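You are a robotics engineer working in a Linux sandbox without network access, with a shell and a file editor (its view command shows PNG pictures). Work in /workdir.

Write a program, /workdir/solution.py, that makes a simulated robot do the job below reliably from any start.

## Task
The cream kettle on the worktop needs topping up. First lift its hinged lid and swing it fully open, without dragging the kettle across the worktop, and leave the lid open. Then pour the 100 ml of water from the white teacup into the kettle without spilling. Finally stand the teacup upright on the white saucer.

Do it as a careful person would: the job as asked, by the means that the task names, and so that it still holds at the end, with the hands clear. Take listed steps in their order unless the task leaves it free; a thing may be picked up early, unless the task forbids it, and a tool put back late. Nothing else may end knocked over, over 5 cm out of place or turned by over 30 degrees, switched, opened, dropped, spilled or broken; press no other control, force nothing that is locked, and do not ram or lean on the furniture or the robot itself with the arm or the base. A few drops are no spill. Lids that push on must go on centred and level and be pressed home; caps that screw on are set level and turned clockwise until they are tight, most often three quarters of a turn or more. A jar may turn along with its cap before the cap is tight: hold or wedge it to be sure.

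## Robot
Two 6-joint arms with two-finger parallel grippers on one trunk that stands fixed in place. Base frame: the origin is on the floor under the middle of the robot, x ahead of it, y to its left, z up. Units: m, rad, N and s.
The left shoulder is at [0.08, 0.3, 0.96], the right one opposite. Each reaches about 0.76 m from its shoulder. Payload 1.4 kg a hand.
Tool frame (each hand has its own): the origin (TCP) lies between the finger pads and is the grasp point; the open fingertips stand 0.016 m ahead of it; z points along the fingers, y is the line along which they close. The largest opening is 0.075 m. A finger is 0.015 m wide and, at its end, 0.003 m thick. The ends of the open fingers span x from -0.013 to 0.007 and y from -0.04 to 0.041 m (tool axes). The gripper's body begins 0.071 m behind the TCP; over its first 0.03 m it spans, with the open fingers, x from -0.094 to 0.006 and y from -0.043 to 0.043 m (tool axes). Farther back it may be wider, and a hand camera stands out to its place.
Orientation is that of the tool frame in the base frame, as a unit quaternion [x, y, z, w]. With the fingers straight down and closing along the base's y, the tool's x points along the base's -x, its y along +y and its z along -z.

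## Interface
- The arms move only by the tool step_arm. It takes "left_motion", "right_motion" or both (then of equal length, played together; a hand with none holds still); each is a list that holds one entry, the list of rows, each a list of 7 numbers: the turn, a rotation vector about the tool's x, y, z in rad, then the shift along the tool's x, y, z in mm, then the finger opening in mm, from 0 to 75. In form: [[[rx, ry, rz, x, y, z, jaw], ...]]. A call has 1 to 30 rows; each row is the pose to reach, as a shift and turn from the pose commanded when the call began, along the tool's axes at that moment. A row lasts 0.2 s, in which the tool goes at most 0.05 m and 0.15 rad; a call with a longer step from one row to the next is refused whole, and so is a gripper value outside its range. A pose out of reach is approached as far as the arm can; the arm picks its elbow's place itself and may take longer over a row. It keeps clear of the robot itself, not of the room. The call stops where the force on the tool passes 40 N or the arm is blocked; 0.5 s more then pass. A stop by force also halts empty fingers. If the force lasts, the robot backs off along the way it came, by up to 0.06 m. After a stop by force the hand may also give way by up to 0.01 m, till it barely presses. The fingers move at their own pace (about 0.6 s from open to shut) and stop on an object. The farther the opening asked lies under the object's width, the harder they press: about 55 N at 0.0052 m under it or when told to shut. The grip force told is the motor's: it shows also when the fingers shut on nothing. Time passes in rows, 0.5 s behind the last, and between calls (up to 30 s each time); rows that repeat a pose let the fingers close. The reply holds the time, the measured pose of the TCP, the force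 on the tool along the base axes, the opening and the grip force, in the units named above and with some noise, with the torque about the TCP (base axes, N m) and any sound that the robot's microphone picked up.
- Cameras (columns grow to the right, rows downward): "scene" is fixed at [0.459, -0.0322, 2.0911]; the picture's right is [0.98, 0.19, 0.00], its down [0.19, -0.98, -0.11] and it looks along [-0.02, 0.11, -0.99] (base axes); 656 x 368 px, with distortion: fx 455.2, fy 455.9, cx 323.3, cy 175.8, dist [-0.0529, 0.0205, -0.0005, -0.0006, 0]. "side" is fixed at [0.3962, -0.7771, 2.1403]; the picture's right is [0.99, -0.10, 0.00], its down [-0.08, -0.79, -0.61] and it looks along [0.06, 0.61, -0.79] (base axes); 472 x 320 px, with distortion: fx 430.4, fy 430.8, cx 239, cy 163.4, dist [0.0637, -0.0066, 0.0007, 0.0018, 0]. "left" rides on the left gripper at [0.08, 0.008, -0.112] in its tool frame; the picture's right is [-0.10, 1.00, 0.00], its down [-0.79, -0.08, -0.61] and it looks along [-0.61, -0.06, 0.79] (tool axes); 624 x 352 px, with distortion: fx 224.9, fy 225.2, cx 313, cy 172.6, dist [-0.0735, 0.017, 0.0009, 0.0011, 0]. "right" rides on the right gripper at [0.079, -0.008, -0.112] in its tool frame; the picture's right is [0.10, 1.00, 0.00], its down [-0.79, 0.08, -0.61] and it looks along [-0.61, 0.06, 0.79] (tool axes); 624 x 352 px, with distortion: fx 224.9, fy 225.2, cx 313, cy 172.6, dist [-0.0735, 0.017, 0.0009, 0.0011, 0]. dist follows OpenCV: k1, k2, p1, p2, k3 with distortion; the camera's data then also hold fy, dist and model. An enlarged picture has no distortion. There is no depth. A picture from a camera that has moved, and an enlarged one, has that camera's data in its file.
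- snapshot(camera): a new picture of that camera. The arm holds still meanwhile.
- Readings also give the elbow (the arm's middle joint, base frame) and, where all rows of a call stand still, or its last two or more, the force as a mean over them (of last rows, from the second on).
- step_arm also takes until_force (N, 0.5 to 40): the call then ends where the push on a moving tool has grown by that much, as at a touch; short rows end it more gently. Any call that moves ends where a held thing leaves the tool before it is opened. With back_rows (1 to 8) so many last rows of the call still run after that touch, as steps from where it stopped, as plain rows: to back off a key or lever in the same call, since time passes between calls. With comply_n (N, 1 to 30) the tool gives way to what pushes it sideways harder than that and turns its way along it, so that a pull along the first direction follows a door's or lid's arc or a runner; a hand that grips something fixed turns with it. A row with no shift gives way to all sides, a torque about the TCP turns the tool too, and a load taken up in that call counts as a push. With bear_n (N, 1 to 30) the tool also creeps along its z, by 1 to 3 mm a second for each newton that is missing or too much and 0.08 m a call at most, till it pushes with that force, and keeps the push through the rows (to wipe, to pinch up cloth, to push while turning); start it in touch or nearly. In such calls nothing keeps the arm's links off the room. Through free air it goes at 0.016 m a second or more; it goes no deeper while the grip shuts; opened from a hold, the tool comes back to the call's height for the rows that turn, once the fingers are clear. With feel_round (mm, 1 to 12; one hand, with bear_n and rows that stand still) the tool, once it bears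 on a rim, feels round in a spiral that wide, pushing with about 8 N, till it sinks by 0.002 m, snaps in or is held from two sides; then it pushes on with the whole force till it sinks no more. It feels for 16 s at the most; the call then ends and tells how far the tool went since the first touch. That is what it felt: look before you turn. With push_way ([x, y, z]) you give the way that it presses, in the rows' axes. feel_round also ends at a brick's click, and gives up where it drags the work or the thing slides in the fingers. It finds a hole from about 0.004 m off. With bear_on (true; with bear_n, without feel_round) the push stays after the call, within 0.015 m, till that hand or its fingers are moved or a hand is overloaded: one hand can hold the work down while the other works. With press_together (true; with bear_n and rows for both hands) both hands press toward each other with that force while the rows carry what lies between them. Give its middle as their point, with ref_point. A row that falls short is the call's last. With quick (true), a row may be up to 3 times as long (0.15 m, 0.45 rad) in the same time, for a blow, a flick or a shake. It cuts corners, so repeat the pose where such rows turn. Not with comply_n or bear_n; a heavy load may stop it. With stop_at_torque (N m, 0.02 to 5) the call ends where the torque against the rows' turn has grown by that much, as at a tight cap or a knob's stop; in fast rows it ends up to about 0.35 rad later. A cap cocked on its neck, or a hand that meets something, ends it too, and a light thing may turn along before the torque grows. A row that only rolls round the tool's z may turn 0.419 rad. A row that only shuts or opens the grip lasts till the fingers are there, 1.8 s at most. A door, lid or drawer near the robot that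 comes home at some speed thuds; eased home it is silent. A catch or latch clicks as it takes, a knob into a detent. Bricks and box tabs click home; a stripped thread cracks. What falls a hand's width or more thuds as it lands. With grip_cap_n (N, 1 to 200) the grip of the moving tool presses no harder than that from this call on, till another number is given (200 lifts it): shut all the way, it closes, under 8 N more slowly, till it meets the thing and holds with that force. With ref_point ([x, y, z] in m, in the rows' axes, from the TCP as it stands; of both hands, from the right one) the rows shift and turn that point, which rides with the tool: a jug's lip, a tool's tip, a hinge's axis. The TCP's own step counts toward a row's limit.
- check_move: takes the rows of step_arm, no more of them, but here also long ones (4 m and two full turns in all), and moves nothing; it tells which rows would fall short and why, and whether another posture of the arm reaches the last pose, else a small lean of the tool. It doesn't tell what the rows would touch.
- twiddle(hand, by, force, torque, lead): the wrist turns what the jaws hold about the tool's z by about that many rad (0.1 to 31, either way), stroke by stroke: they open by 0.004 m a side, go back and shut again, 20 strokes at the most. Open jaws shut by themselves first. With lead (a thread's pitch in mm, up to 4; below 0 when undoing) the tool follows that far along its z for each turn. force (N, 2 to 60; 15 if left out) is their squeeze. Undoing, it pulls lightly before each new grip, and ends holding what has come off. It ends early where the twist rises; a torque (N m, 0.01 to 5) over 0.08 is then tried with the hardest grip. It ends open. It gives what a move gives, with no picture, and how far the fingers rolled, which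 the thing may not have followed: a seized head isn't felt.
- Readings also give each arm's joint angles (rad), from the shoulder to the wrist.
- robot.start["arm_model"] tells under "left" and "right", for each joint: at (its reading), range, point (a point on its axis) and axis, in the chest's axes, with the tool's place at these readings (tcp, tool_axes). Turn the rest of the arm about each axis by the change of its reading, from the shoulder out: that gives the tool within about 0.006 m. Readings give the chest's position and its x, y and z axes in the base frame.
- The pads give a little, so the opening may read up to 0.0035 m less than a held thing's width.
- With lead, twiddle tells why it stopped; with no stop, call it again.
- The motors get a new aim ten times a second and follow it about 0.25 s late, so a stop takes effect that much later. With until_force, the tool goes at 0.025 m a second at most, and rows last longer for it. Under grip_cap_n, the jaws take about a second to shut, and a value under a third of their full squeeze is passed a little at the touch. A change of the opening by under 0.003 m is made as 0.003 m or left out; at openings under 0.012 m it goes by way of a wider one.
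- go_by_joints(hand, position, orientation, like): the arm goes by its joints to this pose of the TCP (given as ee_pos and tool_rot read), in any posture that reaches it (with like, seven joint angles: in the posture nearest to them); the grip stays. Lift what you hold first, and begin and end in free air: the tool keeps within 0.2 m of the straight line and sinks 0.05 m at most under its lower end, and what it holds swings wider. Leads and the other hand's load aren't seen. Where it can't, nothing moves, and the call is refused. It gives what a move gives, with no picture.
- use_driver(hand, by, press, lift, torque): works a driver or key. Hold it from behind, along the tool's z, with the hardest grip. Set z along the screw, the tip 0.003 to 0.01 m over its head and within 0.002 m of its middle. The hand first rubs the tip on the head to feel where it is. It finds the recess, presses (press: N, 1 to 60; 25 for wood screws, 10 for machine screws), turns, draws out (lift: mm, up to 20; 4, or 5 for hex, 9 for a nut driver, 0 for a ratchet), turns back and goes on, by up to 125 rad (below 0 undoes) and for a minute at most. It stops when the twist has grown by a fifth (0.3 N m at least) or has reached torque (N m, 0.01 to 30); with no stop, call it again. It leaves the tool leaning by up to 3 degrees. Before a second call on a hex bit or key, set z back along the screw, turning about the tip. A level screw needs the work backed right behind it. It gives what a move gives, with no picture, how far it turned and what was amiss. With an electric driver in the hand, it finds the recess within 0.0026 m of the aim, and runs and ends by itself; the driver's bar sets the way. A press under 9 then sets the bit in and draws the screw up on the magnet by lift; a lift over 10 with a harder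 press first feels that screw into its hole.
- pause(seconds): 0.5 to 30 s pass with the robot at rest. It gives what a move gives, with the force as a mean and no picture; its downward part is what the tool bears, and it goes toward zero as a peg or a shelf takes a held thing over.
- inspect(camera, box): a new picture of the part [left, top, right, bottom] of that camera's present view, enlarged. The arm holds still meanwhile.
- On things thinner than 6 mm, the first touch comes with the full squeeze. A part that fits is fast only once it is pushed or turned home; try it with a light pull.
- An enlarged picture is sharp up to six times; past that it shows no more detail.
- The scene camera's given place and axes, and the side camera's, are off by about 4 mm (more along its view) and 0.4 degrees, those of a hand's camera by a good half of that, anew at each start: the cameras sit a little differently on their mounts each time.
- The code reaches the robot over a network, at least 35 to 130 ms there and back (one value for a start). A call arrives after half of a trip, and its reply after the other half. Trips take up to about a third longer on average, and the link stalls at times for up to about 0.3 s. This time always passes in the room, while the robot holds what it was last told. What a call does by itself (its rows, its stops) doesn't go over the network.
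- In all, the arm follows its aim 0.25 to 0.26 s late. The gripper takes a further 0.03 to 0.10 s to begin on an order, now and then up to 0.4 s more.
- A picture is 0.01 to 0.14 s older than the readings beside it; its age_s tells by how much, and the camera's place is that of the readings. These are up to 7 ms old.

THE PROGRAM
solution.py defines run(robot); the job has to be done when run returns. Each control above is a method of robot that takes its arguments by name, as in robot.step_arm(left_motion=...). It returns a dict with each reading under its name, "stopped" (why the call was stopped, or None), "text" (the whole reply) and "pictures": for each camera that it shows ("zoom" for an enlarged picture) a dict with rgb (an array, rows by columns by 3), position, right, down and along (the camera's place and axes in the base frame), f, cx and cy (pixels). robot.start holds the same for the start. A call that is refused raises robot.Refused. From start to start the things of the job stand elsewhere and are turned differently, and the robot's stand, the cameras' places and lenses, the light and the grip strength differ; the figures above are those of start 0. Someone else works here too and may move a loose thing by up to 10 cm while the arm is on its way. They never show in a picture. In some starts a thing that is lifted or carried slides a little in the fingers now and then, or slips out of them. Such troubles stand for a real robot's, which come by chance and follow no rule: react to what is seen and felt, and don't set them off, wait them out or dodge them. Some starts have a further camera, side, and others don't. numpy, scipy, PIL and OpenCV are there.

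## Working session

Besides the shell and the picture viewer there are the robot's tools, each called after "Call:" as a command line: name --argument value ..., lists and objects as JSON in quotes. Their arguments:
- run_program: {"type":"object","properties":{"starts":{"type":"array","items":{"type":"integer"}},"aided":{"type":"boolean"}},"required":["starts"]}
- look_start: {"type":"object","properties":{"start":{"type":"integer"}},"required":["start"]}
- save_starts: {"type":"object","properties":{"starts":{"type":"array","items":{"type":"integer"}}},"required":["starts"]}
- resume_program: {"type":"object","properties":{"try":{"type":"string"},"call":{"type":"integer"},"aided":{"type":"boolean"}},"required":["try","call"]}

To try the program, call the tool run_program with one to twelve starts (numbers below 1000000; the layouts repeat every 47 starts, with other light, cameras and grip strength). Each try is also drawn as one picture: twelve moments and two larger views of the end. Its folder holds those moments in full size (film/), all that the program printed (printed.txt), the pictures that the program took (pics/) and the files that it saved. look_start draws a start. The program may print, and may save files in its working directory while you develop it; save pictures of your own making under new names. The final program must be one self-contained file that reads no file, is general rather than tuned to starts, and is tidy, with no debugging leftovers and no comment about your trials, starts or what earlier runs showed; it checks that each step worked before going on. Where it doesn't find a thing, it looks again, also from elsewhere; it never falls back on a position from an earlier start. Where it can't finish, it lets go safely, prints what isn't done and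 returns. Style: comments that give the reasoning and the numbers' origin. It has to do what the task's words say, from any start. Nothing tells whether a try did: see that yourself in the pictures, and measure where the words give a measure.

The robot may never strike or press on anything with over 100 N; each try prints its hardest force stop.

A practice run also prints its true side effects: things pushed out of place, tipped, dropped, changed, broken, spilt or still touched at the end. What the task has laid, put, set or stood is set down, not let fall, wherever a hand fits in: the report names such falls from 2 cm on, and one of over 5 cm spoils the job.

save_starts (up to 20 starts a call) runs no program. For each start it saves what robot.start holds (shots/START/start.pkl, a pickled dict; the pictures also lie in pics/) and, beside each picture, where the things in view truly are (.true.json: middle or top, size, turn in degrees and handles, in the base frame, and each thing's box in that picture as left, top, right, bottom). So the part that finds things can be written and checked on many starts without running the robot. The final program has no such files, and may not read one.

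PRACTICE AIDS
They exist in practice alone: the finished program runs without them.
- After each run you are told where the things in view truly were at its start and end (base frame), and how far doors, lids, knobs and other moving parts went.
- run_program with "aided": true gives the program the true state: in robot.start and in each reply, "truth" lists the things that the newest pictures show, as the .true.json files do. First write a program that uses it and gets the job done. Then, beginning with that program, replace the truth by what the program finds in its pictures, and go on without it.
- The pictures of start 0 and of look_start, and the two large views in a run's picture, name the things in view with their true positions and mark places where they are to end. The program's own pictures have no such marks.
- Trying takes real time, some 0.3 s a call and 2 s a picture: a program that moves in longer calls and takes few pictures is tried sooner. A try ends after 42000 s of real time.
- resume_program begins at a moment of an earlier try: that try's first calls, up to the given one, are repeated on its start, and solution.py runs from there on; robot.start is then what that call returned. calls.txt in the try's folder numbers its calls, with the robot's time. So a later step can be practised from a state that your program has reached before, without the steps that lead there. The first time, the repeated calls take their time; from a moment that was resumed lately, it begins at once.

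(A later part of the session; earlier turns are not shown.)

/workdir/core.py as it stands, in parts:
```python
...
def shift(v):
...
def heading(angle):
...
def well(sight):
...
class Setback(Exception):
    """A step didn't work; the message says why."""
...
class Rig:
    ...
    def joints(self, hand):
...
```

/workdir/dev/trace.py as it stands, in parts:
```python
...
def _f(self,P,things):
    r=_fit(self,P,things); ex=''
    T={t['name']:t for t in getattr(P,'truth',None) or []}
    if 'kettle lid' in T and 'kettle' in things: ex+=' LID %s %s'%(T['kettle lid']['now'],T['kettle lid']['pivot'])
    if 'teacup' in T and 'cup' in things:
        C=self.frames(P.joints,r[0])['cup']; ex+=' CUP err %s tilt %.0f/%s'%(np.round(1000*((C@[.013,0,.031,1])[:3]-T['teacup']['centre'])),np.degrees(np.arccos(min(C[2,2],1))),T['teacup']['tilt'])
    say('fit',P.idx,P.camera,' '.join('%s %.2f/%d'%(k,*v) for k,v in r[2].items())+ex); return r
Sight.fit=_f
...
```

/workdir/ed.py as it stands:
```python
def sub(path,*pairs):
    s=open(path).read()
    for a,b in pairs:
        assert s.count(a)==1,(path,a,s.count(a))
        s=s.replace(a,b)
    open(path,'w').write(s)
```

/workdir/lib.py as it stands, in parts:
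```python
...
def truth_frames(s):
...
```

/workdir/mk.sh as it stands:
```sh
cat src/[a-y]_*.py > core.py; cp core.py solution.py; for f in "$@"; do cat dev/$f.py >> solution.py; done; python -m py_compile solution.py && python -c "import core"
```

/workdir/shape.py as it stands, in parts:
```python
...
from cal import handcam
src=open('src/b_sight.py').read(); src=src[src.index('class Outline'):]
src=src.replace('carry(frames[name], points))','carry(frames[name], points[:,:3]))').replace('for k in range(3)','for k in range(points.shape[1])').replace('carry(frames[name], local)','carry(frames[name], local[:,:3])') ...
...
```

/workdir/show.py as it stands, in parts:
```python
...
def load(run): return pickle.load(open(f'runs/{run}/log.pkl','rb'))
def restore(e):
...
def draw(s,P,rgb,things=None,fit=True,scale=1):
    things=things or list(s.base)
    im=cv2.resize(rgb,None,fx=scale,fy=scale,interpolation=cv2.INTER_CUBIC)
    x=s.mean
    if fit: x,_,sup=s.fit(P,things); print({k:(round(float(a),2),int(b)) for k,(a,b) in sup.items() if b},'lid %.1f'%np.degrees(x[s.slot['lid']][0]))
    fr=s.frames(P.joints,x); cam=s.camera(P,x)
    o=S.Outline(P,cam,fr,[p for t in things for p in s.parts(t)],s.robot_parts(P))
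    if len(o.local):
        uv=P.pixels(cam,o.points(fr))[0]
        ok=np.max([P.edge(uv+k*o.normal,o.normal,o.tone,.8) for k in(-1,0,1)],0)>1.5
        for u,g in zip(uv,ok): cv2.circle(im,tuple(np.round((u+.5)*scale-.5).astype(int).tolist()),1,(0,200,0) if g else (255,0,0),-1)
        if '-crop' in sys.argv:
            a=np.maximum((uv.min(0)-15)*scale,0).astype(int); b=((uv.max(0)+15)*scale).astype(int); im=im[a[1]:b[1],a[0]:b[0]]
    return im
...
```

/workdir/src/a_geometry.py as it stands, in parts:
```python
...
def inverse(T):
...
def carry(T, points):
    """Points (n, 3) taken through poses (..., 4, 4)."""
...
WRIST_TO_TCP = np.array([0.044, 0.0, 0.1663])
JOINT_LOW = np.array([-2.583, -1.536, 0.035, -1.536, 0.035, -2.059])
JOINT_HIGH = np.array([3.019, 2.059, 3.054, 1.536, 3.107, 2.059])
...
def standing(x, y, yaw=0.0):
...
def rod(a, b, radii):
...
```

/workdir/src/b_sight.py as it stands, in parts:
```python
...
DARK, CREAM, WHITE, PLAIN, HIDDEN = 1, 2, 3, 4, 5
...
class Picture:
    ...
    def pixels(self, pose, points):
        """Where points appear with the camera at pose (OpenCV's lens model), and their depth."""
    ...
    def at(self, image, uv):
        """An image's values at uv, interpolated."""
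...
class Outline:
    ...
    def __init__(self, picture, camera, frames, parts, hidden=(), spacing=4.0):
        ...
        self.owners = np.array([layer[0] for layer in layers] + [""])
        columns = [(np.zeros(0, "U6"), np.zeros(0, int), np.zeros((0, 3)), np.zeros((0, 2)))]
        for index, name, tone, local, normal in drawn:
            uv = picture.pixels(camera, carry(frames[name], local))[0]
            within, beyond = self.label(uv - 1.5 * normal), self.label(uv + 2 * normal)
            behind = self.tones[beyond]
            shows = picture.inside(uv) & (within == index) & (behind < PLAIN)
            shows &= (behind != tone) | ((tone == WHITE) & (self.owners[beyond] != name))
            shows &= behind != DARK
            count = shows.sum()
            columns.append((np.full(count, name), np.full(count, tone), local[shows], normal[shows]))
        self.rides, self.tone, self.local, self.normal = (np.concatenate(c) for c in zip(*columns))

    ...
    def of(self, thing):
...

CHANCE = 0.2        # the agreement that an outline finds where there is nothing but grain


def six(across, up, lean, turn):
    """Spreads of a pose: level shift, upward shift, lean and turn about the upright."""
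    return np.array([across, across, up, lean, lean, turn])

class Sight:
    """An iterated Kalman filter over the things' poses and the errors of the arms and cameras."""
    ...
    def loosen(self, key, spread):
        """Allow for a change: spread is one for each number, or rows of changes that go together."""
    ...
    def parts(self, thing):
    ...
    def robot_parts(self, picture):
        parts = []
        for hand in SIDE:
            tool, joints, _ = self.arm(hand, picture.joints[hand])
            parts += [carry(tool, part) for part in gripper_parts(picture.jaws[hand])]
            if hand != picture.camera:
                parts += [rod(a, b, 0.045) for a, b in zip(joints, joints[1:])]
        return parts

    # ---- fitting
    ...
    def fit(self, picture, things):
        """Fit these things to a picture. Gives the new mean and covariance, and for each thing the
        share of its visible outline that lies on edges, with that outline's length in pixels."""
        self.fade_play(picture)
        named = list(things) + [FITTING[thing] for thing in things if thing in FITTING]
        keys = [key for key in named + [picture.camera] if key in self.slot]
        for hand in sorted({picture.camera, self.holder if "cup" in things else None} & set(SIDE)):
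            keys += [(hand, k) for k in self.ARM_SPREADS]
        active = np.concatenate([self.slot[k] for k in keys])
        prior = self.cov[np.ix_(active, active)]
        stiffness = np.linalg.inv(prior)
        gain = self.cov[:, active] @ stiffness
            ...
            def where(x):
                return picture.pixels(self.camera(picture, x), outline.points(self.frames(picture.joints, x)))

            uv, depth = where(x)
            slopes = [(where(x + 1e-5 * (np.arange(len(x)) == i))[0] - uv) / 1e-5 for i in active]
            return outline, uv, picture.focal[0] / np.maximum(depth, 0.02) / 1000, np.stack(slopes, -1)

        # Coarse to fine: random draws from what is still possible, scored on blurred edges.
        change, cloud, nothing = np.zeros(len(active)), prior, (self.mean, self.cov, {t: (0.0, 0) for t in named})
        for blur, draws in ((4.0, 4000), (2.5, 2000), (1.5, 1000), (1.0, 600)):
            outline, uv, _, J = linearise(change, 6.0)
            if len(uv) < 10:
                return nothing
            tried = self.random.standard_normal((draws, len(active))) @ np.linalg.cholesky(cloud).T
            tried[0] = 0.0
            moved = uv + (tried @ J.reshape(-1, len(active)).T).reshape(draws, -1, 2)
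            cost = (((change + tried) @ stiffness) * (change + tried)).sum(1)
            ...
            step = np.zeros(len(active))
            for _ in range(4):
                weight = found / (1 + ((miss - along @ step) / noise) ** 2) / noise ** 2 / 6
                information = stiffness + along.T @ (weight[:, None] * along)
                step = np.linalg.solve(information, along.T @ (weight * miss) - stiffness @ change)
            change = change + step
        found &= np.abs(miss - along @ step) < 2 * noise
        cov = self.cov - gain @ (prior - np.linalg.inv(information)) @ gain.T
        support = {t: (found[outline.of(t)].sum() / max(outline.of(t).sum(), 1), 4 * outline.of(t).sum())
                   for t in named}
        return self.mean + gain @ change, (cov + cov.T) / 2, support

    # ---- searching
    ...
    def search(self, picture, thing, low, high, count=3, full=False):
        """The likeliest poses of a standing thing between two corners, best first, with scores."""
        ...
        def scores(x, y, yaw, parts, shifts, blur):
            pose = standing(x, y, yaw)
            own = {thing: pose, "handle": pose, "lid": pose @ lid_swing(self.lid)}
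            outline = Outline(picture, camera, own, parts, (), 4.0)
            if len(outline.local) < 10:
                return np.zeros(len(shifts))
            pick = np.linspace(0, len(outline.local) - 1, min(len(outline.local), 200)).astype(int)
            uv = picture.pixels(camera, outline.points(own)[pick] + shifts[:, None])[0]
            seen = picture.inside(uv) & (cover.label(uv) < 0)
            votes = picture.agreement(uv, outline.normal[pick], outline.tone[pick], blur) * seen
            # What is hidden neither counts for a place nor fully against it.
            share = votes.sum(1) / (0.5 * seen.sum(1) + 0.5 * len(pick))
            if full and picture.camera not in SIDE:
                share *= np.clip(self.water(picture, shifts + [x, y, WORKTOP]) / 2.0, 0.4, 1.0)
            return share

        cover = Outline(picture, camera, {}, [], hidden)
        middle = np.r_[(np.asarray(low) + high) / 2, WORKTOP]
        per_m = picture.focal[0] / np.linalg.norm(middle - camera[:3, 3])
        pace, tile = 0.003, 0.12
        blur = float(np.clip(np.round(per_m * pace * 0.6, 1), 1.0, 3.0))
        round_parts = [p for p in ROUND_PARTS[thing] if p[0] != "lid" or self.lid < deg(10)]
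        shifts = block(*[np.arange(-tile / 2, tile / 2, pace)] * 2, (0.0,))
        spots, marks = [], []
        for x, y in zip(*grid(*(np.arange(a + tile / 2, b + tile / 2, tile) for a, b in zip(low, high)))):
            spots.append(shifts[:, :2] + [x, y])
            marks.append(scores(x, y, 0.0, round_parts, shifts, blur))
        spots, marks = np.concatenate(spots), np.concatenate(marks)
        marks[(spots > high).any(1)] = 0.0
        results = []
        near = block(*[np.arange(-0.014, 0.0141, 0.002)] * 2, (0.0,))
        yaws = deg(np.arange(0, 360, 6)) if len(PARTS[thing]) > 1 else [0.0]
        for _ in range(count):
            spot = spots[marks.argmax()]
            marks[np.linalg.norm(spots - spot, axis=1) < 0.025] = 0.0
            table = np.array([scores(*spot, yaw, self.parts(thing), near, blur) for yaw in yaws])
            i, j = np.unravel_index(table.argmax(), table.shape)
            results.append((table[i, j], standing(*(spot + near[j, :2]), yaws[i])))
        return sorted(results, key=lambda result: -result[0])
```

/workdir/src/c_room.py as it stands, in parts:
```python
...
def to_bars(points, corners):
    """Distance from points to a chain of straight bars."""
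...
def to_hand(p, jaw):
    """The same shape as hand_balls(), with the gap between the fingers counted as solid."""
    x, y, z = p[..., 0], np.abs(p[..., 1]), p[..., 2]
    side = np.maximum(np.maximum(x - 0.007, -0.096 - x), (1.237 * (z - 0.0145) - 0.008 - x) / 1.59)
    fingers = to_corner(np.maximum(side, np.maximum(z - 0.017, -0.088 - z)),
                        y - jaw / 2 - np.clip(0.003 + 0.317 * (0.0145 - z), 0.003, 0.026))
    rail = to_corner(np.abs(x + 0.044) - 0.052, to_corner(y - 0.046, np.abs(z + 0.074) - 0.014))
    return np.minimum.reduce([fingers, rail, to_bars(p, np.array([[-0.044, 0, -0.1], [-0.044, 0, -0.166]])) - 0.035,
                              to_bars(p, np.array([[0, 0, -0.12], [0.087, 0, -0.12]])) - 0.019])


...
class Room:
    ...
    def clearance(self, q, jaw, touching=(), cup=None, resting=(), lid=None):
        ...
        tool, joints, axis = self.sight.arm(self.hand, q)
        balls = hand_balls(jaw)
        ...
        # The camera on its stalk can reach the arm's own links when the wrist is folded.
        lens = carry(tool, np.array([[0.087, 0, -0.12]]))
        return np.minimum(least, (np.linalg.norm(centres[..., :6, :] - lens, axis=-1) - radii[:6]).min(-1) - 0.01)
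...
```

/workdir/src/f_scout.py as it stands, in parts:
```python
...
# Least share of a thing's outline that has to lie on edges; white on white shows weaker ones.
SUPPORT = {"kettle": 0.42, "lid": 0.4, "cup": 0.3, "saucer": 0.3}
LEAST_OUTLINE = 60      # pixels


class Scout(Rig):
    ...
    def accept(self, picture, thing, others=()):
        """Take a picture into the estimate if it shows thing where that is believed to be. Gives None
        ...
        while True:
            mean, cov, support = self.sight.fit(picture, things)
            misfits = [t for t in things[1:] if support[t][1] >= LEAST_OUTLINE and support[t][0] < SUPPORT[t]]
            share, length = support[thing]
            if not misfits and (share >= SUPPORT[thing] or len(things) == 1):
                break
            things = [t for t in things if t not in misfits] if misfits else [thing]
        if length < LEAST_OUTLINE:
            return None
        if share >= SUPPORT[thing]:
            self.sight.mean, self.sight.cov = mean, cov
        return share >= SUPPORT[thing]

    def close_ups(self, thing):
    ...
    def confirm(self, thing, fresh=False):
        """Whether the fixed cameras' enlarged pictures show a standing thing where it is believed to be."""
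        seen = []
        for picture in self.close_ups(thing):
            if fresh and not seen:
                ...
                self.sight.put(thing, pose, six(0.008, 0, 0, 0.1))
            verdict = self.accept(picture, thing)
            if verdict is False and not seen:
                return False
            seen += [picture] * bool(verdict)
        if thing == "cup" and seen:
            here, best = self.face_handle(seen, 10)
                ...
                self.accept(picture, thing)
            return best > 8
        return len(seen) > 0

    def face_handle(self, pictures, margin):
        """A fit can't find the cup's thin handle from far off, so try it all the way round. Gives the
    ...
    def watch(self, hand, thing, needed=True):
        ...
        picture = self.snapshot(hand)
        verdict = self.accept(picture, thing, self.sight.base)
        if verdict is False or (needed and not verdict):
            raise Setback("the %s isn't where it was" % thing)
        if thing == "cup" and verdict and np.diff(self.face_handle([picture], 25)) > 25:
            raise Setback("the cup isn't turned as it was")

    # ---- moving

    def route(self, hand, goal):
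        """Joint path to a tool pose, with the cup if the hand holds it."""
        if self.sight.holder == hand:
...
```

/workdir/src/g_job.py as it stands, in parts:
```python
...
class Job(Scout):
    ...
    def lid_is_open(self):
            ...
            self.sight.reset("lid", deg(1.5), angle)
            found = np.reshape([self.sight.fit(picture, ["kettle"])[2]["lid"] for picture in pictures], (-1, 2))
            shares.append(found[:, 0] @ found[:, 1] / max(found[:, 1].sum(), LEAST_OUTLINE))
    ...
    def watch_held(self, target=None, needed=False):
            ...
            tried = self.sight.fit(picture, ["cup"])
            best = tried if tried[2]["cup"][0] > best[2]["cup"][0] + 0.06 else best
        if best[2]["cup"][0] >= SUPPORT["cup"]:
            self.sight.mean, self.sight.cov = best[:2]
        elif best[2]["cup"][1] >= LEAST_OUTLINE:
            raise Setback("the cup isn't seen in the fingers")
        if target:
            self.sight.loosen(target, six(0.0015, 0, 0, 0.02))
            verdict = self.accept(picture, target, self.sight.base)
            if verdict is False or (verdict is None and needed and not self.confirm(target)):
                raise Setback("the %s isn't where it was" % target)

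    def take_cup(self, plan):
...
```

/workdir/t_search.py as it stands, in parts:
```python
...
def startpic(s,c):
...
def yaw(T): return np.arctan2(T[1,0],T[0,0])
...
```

View /tmp/m.png

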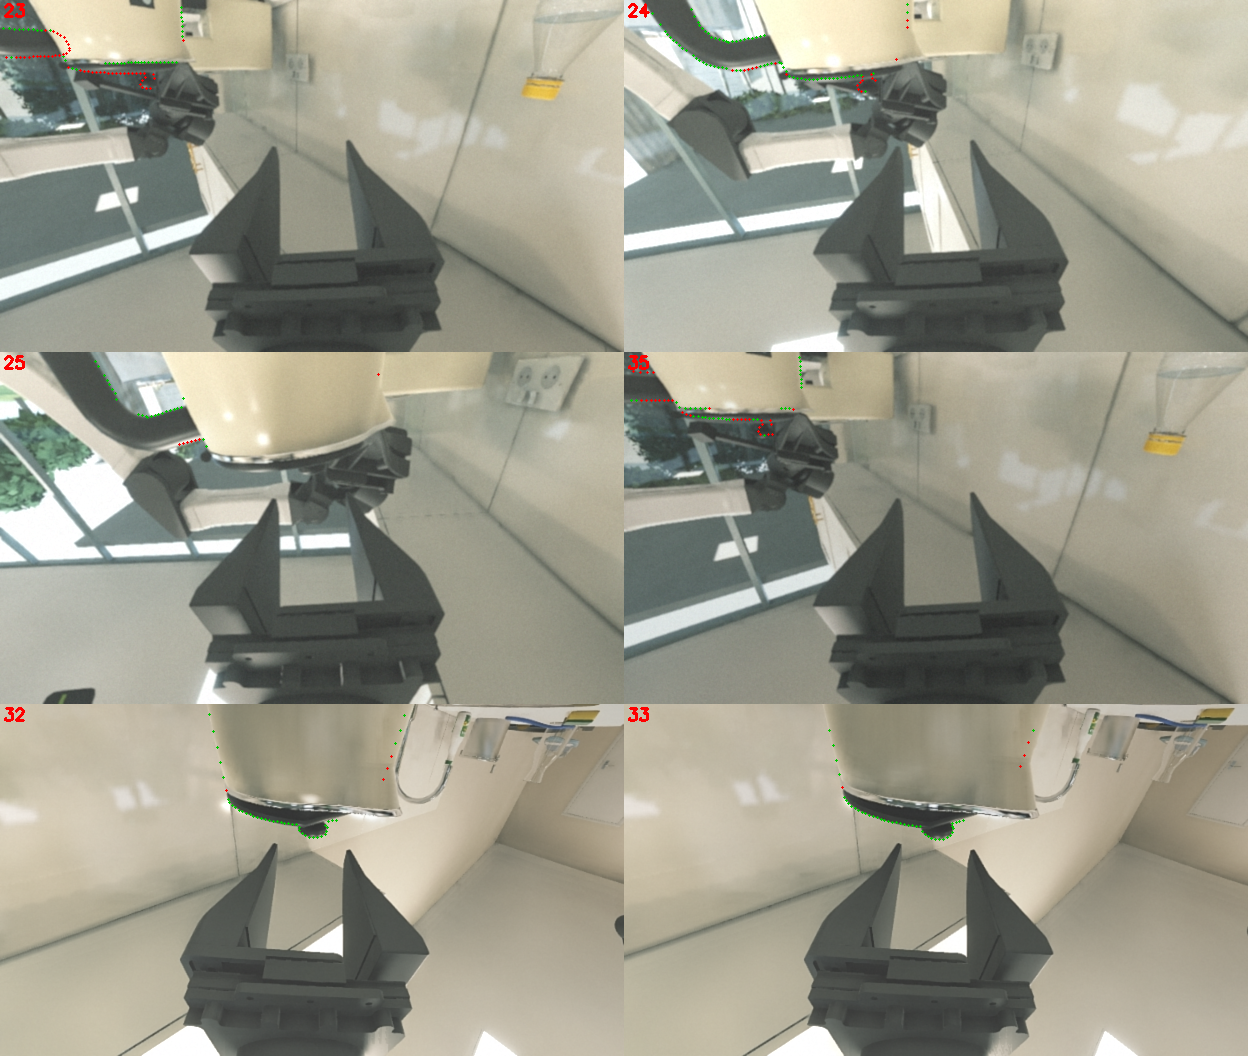

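```bash
cd /workdir && python - <<'E'
from ed import sub
sub('src/b_sight.py',
("""            if hand != picture.camera:
                parts += [rod(a, b, 0.045) for a, b in zip(joints, joints[1:])]
""","""            if hand != picture.camera:
                parts += [rod(a, b, 0.045) for a, b in zip(joints, joints[1:])]
                parts.append(rod(*carry(tool, CAMERA_STALK), 0.019))
"""),
("""            shows &= behind != DARK
            count = shows.sum()
            columns.append((np.full(count, name), np.full(count, tone), local[shows], normal[shows]))
""","""            # Where a pale part ends in front of a dark one, the edge looks like the dark one's.
            flipped = (behind == DARK)[shows]
            columns.append((np.full(len(flipped), name), np.where(flipped, DARK, tone), local[shows],
                            np.where(flipped[:, None], -1, 1) * normal[shows]))
"""),
("""                return np.zeros(len(shifts))
""","""                return np.zeros((2, len(shifts)))
"""),
("""            return share

""","""            return share, (votes - CHANCE * seen).mean(1) * len(outline.local)

"""),
("marks.append(scores(x, y, 0.0, round_parts, shifts, blur))","marks.append(scores(x, y, 0.0, round_parts, shifts, blur)[0])"),
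("""            table = np.array([scores(*spot, yaw, self.parts(thing), near, blur) for yaw in yaws])
            i, j = np.unravel_index(table.argmax(), table.shape)
            results.append((table[i, j], standing(*(spot + near[j, :2]), yaws[i])))
""","""            # The turn that explains the most edges wins, or hiding the handle would do as well.
            shares, totals = np.stack([scores(*spot, yaw, self.parts(thing), near, blur) for yaw in yaws], 1)
            i, j = np.unravel_index(totals.argmax(), totals.shape)
            results.append((shares[i, j], standing(*(spot + near[j, :2]), yaws[i])))
            self.dbg = totals.max(1)
"""),
)
sub('src/a_geometry.py',
("JOINT_LOW =","CAMERA_STALK = np.array([[0.0, 0.0, -0.12], [0.087, 0.0, -0.12]])    # its ends, in the tool frame\nJOINT_LOW ="))
sub('src/c_room.py',
("to_bars(p, np.array([[0, 0, -0.12], [0.087, 0, -0.12]]))","to_bars(p, CAMERA_STALK)"),
("carry(tool, np.array([[0.087, 0, -0.12]]))","carry(tool, CAMERA_STALK[1:])"))
E
sh mk.sh trace spy; cat > t_tmp.py <<'E'
from t_search import *
for s in range(int(sys.argv[1]),int(sys.argv[2])):
    F=truth_frames(s); o='%2d'%s
    for c in ('scene','side'):
        try: P=startpic(s,c)
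        except KeyError: continue
        S=Sight(); t0=time.time()
        r=S.search(P,'kettle',(0.33,-0.58),(0.84,0.56),count=1); T=r[0][1]; e=np.linalg.norm((T-F['kettle'])[:2,3]); dy=np.degrees(yaw(inverse(T)@F['kettle']))
        d=S.dbg; i=d.argmax(); far=np.abs((np.arange(60)-i+30)%60-30)>5
        o+=' | %.2f e%3d y%4d %3.0f/%3.0f %.1fs%s'%(r[0][0],e*1000,dy,d.max(),d[far].max(),time.time()-t0,'*' if e>.03 or abs(dy)>12 else ' ')
    print(o)
E
cat all.sh; python t_tmp.py 0 24 > /tmp/a & python t_tmp.py 24 47 > /tmp/b; wait; cat /tmp/a /tmp/b
```

```text
export OMP_NUM_THREADS=1 OPENBLAS_NUM_THREADS=1
(python $1 $(seq 0 2 46) > /tmp/a.txt 2>&1 & python $1 $(seq 1 2 46) > /tmp/b.txt 2>&1; wait); cat /tmp/a.txt /tmp/b.txt | sort -n
 0 | 0.61 e 12 y   1  40/ 23 1.1s  | 0.67 e 13 y   1  35/ 17 1.2s 
 1 | 0.66 e  6 y  -1  29/ 17 1.2s  | 0.68 e  8 y  -1  37/ 20 1.1s 
 2 | 0.69 e  7 y   0  53/ 30 1.3s  | 0.83 e  5 y   0  51/ 29 1.2s 
 3 | 0.76 e  3 y   3  30/ 23 1.2s  | 0.60 e  5 y  -2  41/ 24 1.3s 
 4 | 0.60 e  9 y  -2  34/ 23 1.0s  | 0.66 e  9 y   3  41/ 28 1.3s 
 5 | 0.74 e 15 y  -1  44/ 26 1.1s  | 0.76 e 13 y  -1  37/ 22 1.0s 
 6 | 0.66 e  4 y   3  50/ 30 1.0s  | 0.63 e  1 y   3  49/ 30 1.2s 
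 7 | 0.66 e  3 y   0  41/ 26 1.1s  | 0.63 e  4 y   0  42/ 24 1.2s 
 8 | 0.70 e  3 y   1  44/ 29 1.2s  | 0.60 e  7 y   1  35/ 19 1.1s 
 9 | 0.73 e  7 y   2  37/ 28 1.4s  | 0.78 e 10 y   2  50/ 31 1.2s 
10 | 0.67 e  7 y  -3  44/ 24 1.1s  | 0.63 e  4 y   2  37/ 20 1.2s 
11 | 0.72 e  2 y   1  41/ 21 1.2s  | 0.81 e  3 y   1  47/ 29 1.1s 
12 | 0.69 e  8 y   2  50/ 29 1.3s  | 0.67 e 11 y   2  40/ 24 1.2s 
13 | 0.72 e  9 y   1  40/ 24 1.1s  | 0.70 e  2 y   1  29/ 18 1.1s 
14 | 0.60 e 10 y   1  34/ 18 1.1s  | 0.73 e  8 y   1  54/ 30 1.3s 
15 | 0.61 e 16 y  -1  43/ 23 1.3s  | 0.71 e  8 y  -1  41/ 25 1.2s 
16 | 0.64 e  6 y   3  46/ 25 1.3s  | 0.66 e  6 y   3  41/ 26 1.2s 
17 | 0.59 e 12 y  -3  33/ 19 1.5s  | 0.72 e  7 y  -3  28/ 21 1.2s 
18 | 0.64 e  8 y   2  36/ 21 1.2s  | 0.64 e  4 y   2  37/ 20 1.3s 
19 | 0.62 e 13 y  -2  37/ 22 1.3s  | 0.59 e  7 y   4  29/ 18 1.2s 
20 | 0.72 e  7 y   1  41/ 22 1.3s  | 0.72 e  4 y   1  43/ 37 1.5s 
21 | 0.76 e  5 y   0  44/ 26 1.3s  | 0.68 e 12 y   0  44/ 24 1.4s 
22 | 0.73 e  8 y   3  31/ 20 1.1s  | 0.66 e  5 y   3  51/ 32 1.4s 
23 | 0.78 e  6 y   2  39/ 24 1.2s  | 0.68 e  3 y   2  28/ 23 1.3s 
24 | 0.56 e  4 y  -2  37/ 26 1.3s  | 0.71 e 14 y  -2  40/ 24 1.3s 
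25 | 0.61 e 15 y   3  41/ 29 1.4s  | 0.61 e  2 y   3  34/ 22 1.2s 
26 | 0.72 e  7 y  -3  41/ 27 1.3s  | 0.74 e  7 y   3  60/ 35 1.3s 
27 | 0.73 e  7 y   0  37/ 28 1.5s  | 0.70 e  5 y   0  43/ 26 1.2s 
28 | 0.65 e 13 y  -3  29/ 17 1.1s  | 0.68 e  9 y   2  40/ 23 1.3s 
29 | 0.75 e  7 y  -2  43/ 28 1.4s  | 0.72 e  3 y  -2  44/ 27 1.3s 
30 | 0.70 e  9 y   1  47/ 31 1.2s  | 0.69 e  5 y   1  47/ 25 1.3s 
31 | 0.69 e  2 y   0  47/ 25 1.2s  | 0.56 e  3 y   0  45/ 26 1.5s 
32 | 0.63 e  1 y   0  46/ 27 1.2s  | 0.75 e  5 y   0  59/ 38 1.4s 
33 | 0.72 e  9 y  -2  43/ 23 1.2s  | 0.69 e  5 y   2  42/ 28 1.2s 
34 | 0.72 e 14 y  -2  31/ 23 1.2s  | 0.65 e  8 y   2  30/ 20 1.2s 
35 | 0.70 e  5 y  -1  44/ 27 1.2s  | 0.61 e 14 y  -1  23/ 16 1.1s 
36 | 0.36 e163 y -89   7/  7 1.3s* | 0.74 e  2 y   0  46/ 25 1.2s 
37 | 0.62 e 11 y   3  43/ 24 1.4s  | 0.65 e  7 y  -3  42/ 25 1.3s 
38 | 0.64 e  3 y   3  35/ 22 1.3s  | 0.55 e  5 y   3  30/ 16 1.3s 
39 | 0.69 e 10 y  -2  39/ 22 1.0s  | 0.76 e  7 y  -2  39/ 24 1.0s 
40 | 0.57 e  7 y  -2  35/ 24 1.2s  | 0.65 e  8 y   3  45/ 30 1.3s 
41 | 0.76 e  5 y  -2  39/ 23 1.2s  | 0.67 e  1 y  -2  30/ 19 1.2s 
42 | 0.66 e  4 y  -3  46/ 26 1.4s  | 0.58 e 11 y  -3  34/ 17 1.3s 
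43 | 0.66 e  6 y   0  53/ 29 1.6s  | 0.73 e  5 y   0  61/ 37 1.4s 
44 | 0.55 e  1 y  -2  33/ 20 1.3s  | 0.69 e 12 y   3  44/ 28 1.2s 
45 | 0.65 e  7 y   2  46/ 27 1.4s  | 0.64 e  8 y   2  32/ 24 1.2s 
46 | 0.75 e  3 y  -1  46/ 25 1.5s  | 0.72 e 11 y  -1  47/ 28 1.4s 
```

```bash
cd /workdir && python - <<'E'
from ed import sub
sub('src/b_sight.py',
("            self.dbg = totals.max(1)\n",""),
("""        support = {t: (found[outline.of(t)].sum() / max(outline.of(t).sum(), 1), 4 * outline.of(t).sum())
                   for t in named}
""","""        # Dark before a dark background says little either way.
        blind = (outline.tone == DARK) & (picture.at(picture.paleness, uv + np.array([-2, 2])[:, None, None]
                                                     * outline.normal).max(0)[:, 0] < 0.1)
        votes = np.where(blind & ~found, 0.3, 1.0)
        support = {t: (found[outline.of(t)].sum() / max(votes[outline.of(t)].sum(), 1), 4 * votes[outline.of(t)].sum())
                   for t in named}
"""))
E
sh mk.sh trace spy; cat > t_sup.py <<'E'
import show,core as S,numpy as np,sys,pickle
rng=np.random.default_rng(0); out=[]
for run in sys.argv[2:]:
    L=show.load(run)
    for i,e in enumerate(L):
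        if e['pic']['rgb'] is None: continue
        s,P,rgb=show.restore(e)
        if len(s.base)<3 or (P.camera not in S.SIDE and 'dist' in e['pic'] and np.any(e['pic']['dist'])): continue
        if i%2: continue
        for t in s.base:
            if t=='cup' and s.holder: continue
            row=[]
            for d in (0,rng.uniform(.012,.03),rng.uniform(.03,.1)):
                s,_,_=show.restore(e); s.loosen(t,S.six(.0015,0,0,.02))
                s.base[t]=S.shift(d*S.heading(rng.uniform(0,7)))@s.base[t]
                m,_,sup=s.fit(P,[t]); row.append((d,)+tuple(sup[t]))
                if d==0 and sup[t][1]<60: break
            else: out.append((run,i,P.camera in S.SIDE,t,row))
pickle.dump(out,open(sys.argv[1],'wb'))
E
export OMP_NUM_THREADS=1 OPENBLAS_NUM_THREADS=1; ls runs | tail -20; time (python t_sup.py /tmp/a.pkl 046_start7 046_start2 046_start28 & python t_sup.py /tmp/b.pkl 046_start44 042_start33 042_start15; wait)
cat > t_sup2.py <<'E'
import pickle,numpy as np
np.set_printoptions(precision=2,suppress=True,linewidth=170)
R=pickle.load(open('/tmp/a.pkl','rb'))+pickle.load(open('/tmp/b.pkl','rb'))
for t in ('kettle','cup','saucer'):
  for h in (True,False):
    r=[x for x in R if x[3]==t and x[2]==h]; A=np.array([x[4] for x in r])
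    print(t,'hand' if h else 'fixed',len(r),'true',np.percentile(A[:,0,1],[0,2,5,10,25,50]),*[('moved',np.percentile(A[A[:,k,2]>=60,k,1],[25,50,75,90,98])) for k in(1,2)])
    print('    low:',[(x[0][4:],x[1],round(float(x[4][0][1]),2),int(x[4][0][2])) for x in sorted(r,key=lambda x:x[4][0][1])[:5]])
E
python t_sup2.py
```

```text
035_start1
035_start33
036_start33
037_start33
038_start33
039_start33
040_start33
041_start33
042_start15
042_start2
042_start33
042_start7
043_start15
044_start15
045_start15
046_start18
046_start2
046_start28
046_start44
046_start7
kettle hand 146 true [0.2  0.33 0.64 0.68 0.74 0.8 ] ('moved', array([0.41, 0.63, 0.77, 0.89, 0.92])) ('moved', array([0.05, 0.14, 0.29, 0.57, 0.89]))
    low: [('start2', 78, 0.2, 80), ('start2', 66, 0.26, 92), ('start2', 30, 0.33, 84), ('start2', 42, 0.33, 72), ('start15', 154, 0.34, 617)]
kettle fixed 72 true [0.33 0.55 0.64 0.74 0.82 0.84] ('moved', array([0.21, 0.79, 0.84, 0.87, 0.9 ])) ('moved', array([0.03, 0.04, 0.06, 0.09, 0.57]))
    low: [('start33', 40, 0.33, 233), ('start15', 14, 0.54, 806), ('start15', 56, 0.56, 807), ('start15', 156, 0.64, 806), ('start33', 14, 0.65, 1181)]
cup hand 34 true [0.47 0.5  0.55 0.6  0.64 0.71] ('moved', array([0.32, 0.48, 0.63, 0.77, 0.88])) ('moved', array([0.12, 0.21, 0.35, 0.62, 0.82]))
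    low: [('start44', 64, 0.47, 388), ('start2', 10, 0.51, 212), ('start15', 86, 0.58, 408), ('start33', 62, 0.6, 340), ('start15', 10, 0.6, 260)]
cup fixed 75 true [0.1  0.32 0.5  0.56 0.68 0.75] ('moved', array([0.13, 0.21, 0.68, 0.76, 0.83])) ('moved', array([0.06, 0.09, 0.14, 0.24, 0.54]))
    low: [('start15', 140, 0.1, 620), ('start15', 146, 0.18, 764), ('start28', 56, 0.47, 264), ('start28', 44, 0.49, 268), ('start7', 66, 0.5, 648)]
saucer hand 24 true [0.08 0.12 0.18 0.25 0.46 0.61] ('moved', array([0.21, 0.42, 0.65, 0.99, 1.  ])) ('moved', array([0.2 , 0.42, 0.56, 0.83, 1.  ]))
    low: [('start2', 12, 0.08, 284), ('start7', 12, 0.17, 212), ('start7', 62, 0.25, 444), ('start2', 10, 0.26, 188), ('start7', 60, 0.27, 204)]
saucer fixed 55 true [0.77 0.81 0.84 0.87 0.91 0.98] ('moved', array([0.1 , 0.19, 0.32, 0.89, 0.95])) ('moved', array([0.03, 0.05, 0.1 , 0.14, 0.2 ]))
    low: [('start7', 64, 0.77, 444), ('start7', 70, 0.81, 104), ('start7', 66, 0.83, 460), ('start7', 68, 0.85, 104), ('start33', 38, 0.86, 148)]
real	2m56.017s
user	4m36.507s
sys	0m6.351s
```

```bash
cd /workdir && python - <<'E'
from ed import sub
sub('src/b_sight.py',
("""CHANCE = 0.2        # the agreement that an outline finds where there is nothing but grain
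""","""CHANCE = 0.2        # the agreement that an outline finds where there is nothing but grain

# The new estimate; for each thing the share of its visible outline that lies on edges, with that
# outline's length in pixels; and by how many standard deviations the estimate would change.
Fit = namedtuple("Fit", "mean cov support surprise")
"""),
('''        """Fit these things to a picture. Gives the new mean and covariance, and for each thing the
        share of its visible outline that lies on edges, with that outline's length in pixels."""
''','''        """Fit these things to a picture; the estimate itself stays as it is."""
'''),
("change, cloud, nothing = np.zeros(len(active)), prior, (self.mean, self.cov, {t: (0.0, 0) for t in named})",
 "change, cloud, nothing = np.zeros(len(active)), prior, Fit(self.mean, self.cov, dict.fromkeys(named, (0.0, 0)), 0.0)"),
("        return self.mean + gain @ change, (cov + cov.T) / 2, support\n","        return Fit(self.mean + gain @ change, (cov + cov.T) / 2, support, np.sqrt(change @ stiffness @ change))\n"))
sub('show.py',("x,_,sup=s.fit(P,things)","x,_,sup,_=s.fit(P,things)"))
sub('t_sup.py',("m,_,sup=s.fit(P,[t]); row.append((d,)+tuple(sup[t]))","m,_,sup,z=s.fit(P,[t]); row.append((d,)+tuple(sup[t])+(z,))"),("if i%2: continue","if i%2==0: continue"))
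sub('dev/trace.py',("for k,v in r[2].items())+ex)","for k,v in r[2].items() if v[1])+' z%.1f'%r[3]+ex)"))
E
cat > t_sup2.py <<'E'
import pickle,numpy as np
np.set_printoptions(precision=2,suppress=True,linewidth=170)
R=pickle.load(open('/tmp/a.pkl','rb'))+pickle.load(open('/tmp/b.pkl','rb'))
for t,thr in (('kettle',.42),('cup',.3),('saucer',.3)):
  for h in (True,False):
    r=[x for x in R if x[3]==t and x[2]==h]; A=np.array([x[4] for x in r])
    print(t,'hand' if h else 'fixed',len(r),'true z',np.percentile(A[:,0,3],[25,50,75,90,95,100]),*[('moved+acc z',np.percentile(A[(A[:,k,2]>=60)&(A[:,k,1]>thr),k,3].tolist()+[99],[0,10,25,50,75])) for k in(1,2)])
    print('    high:',[(x[0][4:],x[1],round(float(x[4][0][3]),1),round(float(x[4][0][1]),2)) for x in sorted(r,key=lambda x:-x[4][0][3])[:5]])
E
sh mk.sh trace spy; export OMP_NUM_THREADS=1 OPENBLAS_NUM_THREADS=1; (python t_sup.py /tmp/a.pkl 046_start7 046_start2 046_start28 & python t_sup.py /tmp/b.pkl 046_start44 042_start33 042_start15; wait); python t_sup2.py
```

```text
kettle hand 142 true z [0.7  0.97 1.29 1.74 2.02 3.2 ] ('moved+acc z', array([0.51, 1.56, 2.69, 4.13, 5.2 ])) ('moved+acc z', array([0.97, 1.45, 2.13, 3.06, 5.54]))
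    high: [('start15', 155, 3.2, 0.3), ('start44', 47, 2.5, 0.67), ('start44', 89, 2.4, 0.73), ('start44', 31, 2.3, 0.79), ('start44', 61, 2.3, 0.71)]
kettle fixed 78 true z [0.37 0.61 1.12 1.6  2.23 2.49] ('moved+acc z', array([1.57, 4.32, 5.84, 6.94, 8.82])) ('moved+acc z', array([ 7.86,  8.25,  8.82,  9.77, 54.38]))
    high: [('start33', 79, 2.5, 0.9), ('start33', 77, 2.5, 0.76), ('start15', 35, 2.4, 0.54), ('start15', 37, 2.2, 0.77), ('start33', 37, 2.2, 0.78)]
cup hand 37 true z [0.59 0.95 1.18 1.65 1.9  2.31] ('moved+acc z', array([0.57, 0.9 , 1.66, 2.73, 4.04])) ('moved+acc z', array([1.19, 1.7 , 2.79, 3.49, 3.78]))
    high: [('start15', 21, 2.3, 0.76), ('start7', 45, 2.2, 0.65), ('start15', 63, 1.8, 0.79), ('start44', 61, 1.7, 0.65), ('start33', 43, 1.6, 0.83)]
cup fixed 77 true z [0.43 0.67 1.2  1.87 2.7  4.64] ('moved+acc z', array([0.02, 0.5 , 1.77, 3.36, 4.17])) ('moved+acc z', array([0.49, 2.06, 3.27, 3.65, 4.69]))
    high: [('start15', 127, 4.6, 0.83), ('start15', 147, 3.2, 0.66), ('start28', 9, 3.1, 0.54), ('start15', 141, 2.8, 0.68), ('start44', 9, 2.7, 0.66)]
saucer hand 34 true z [0.49 0.74 1.07 1.41 1.78 2.46] ('moved+acc z', array([0.08, 0.21, 0.62, 1.09, 3.03])) ('moved+acc z', array([0.17, 0.22, 0.59, 1.27, 2.37]))
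    high: [('start44', 83, 2.5, 0.39), ('start33', 73, 1.9, 0.33), ('start15', 117, 1.7, 0.81), ('start44', 89, 1.5, 0.62), ('start2', 19, 1.3, 1.0)]
saucer fixed 57 true z [0.19 0.24 0.37 0.51 0.59 1.43] ('moved+acc z', array([0.17, 0.74, 3.42, 5.57, 7.23])) ('moved+acc z', array([ 0.12, 10.01, 24.84, 49.56, 74.28]))
    high: [('start44', 93, 1.4, 0.99), ('start15', 119, 1.0, 0.93), ('start33', 15, 0.6, 0.92), ('start33', 29, 0.6, 0.94), ('start33', 17, 0.6, 0.86)]
```

```bash
cd /workdir && python - <<'E'
from ed import sub
sub('src/f_scout.py',
("""SUPPORT = {"kettle": 0.42, "lid": 0.4, "cup": 0.3, "saucer": 0.3}
LEAST_OUTLINE = 60      # pixels
""","""SUPPORT = {"kettle": 0.48, "cup": 0.38, "saucer": 0.38}
LEAST_OUTLINE = 60      # pixels
SURPRISE = 4.0          # standard deviations; a fit that needs more means that the thing was moved
"""),
("""            mean, cov, support = self.sight.fit(picture, things)
""","""            mean, cov, support, surprise = self.sight.fit(picture, things)
"""),
("""            share, length = support[thing]
            if not misfits and (share >= SUPPORT[thing] or len(things) == 1):
""","""            shown = bool(support[thing][0] >= SUPPORT[thing] and surprise < SURPRISE)
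            if not misfits and (shown or len(things) == 1):
"""),
("""        if length < LEAST_OUTLINE:
            return None
        if share >= SUPPORT[thing]:
            self.sight.mean, self.sight.cov = mean, cov
        return share >= SUPPORT[thing]
""","""        if support[thing][1] < LEAST_OUTLINE:
            return None
        if shown:
            self.sight.mean, self.sight.cov = mean, cov
        return shown
"""),
('''is believed to be."""
        seen = []
''','''is believed to be;
        None if it is hidden from them."""
        seen, verdicts = [], []
'''),
("""            verdict = self.accept(picture, thing)
            if verdict is False and not seen:
                return False
            seen += [picture] * bool(verdict)
""","""            verdicts.append(self.accept(picture, thing))
            seen += [picture] * bool(verdicts[-1])
"""),
("""            return best > 8
        return len(seen) > 0
""","""            return bool(best > 8) or not fresh       # a dish of the same size has no handle
        return True if seen else False if False in verdicts else None
"""),
("""        verdict = self.accept(picture, thing, self.sight.base)
        if verdict is False or (needed and not verdict):
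            raise Setback("the %s isn't where it was" % thing)
        if thing == "cup" and verdict and np.diff(self.face_handle([picture], 25)) > 25:
            raise Setback("the cup isn't turned as it was")
""","""        verdict = self.accept(picture, thing, self.sight.base)
        if verdict is False or (needed and not verdict):
            # A view against a dark or cream background may be poor, so the fixed cameras decide.
            if not self.confirm(thing):
                raise Setback("the %s isn't where it was" % thing)
            self.sight.loosen((hand, "play"), 2 * Sight.PLAY)
            verdict = self.accept(picture, thing, self.sight.base)
        if thing == "cup" and verdict and np.diff(self.face_handle([picture], 25)) > 25:
            raise Setback("the cup isn't turned as it was")
"""))
sub('src/g_job.py',
("""self.sight.fit(picture, ["kettle"])[2]["lid"]""","""self.sight.fit(picture, ["kettle"]).support["lid"]"""),
("""            best = tried if tried[2]["cup"][0] > best[2]["cup"][0] + 0.06 else best
        if best[2]["cup"][0] >= SUPPORT["cup"]:
            self.sight.mean, self.sight.cov = best[:2]
        elif best[2]["cup"][1] >= LEAST_OUTLINE:
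""","""            best = tried if tried.support["cup"][0] > best.support["cup"][0] + 0.06 else best
        if best.support["cup"][0] >= 0.3:
            self.sight.mean, self.sight.cov = best.mean, best.cov
        elif best.support["cup"][1] >= LEAST_OUTLINE:
"""),
("""            verdict = self.accept(picture, target, self.sight.base)
            if verdict is False or (verdict is None and needed and not self.confirm(target)):
                raise Setback("the %s isn't where it was" % target)
""","""            # The cup hides much from the hand's camera, so the fixed cameras have the first word.
            fixed = self.confirm(target) if needed else None
            own = fixed is not False and self.accept(picture, target, self.sight.base)
            if fixed is False or (needed and not fixed and not own):
                raise Setback("the %s isn't where it was" % target)
"""))
E
sh mk.sh trace spy
```

```text
(no output)
```

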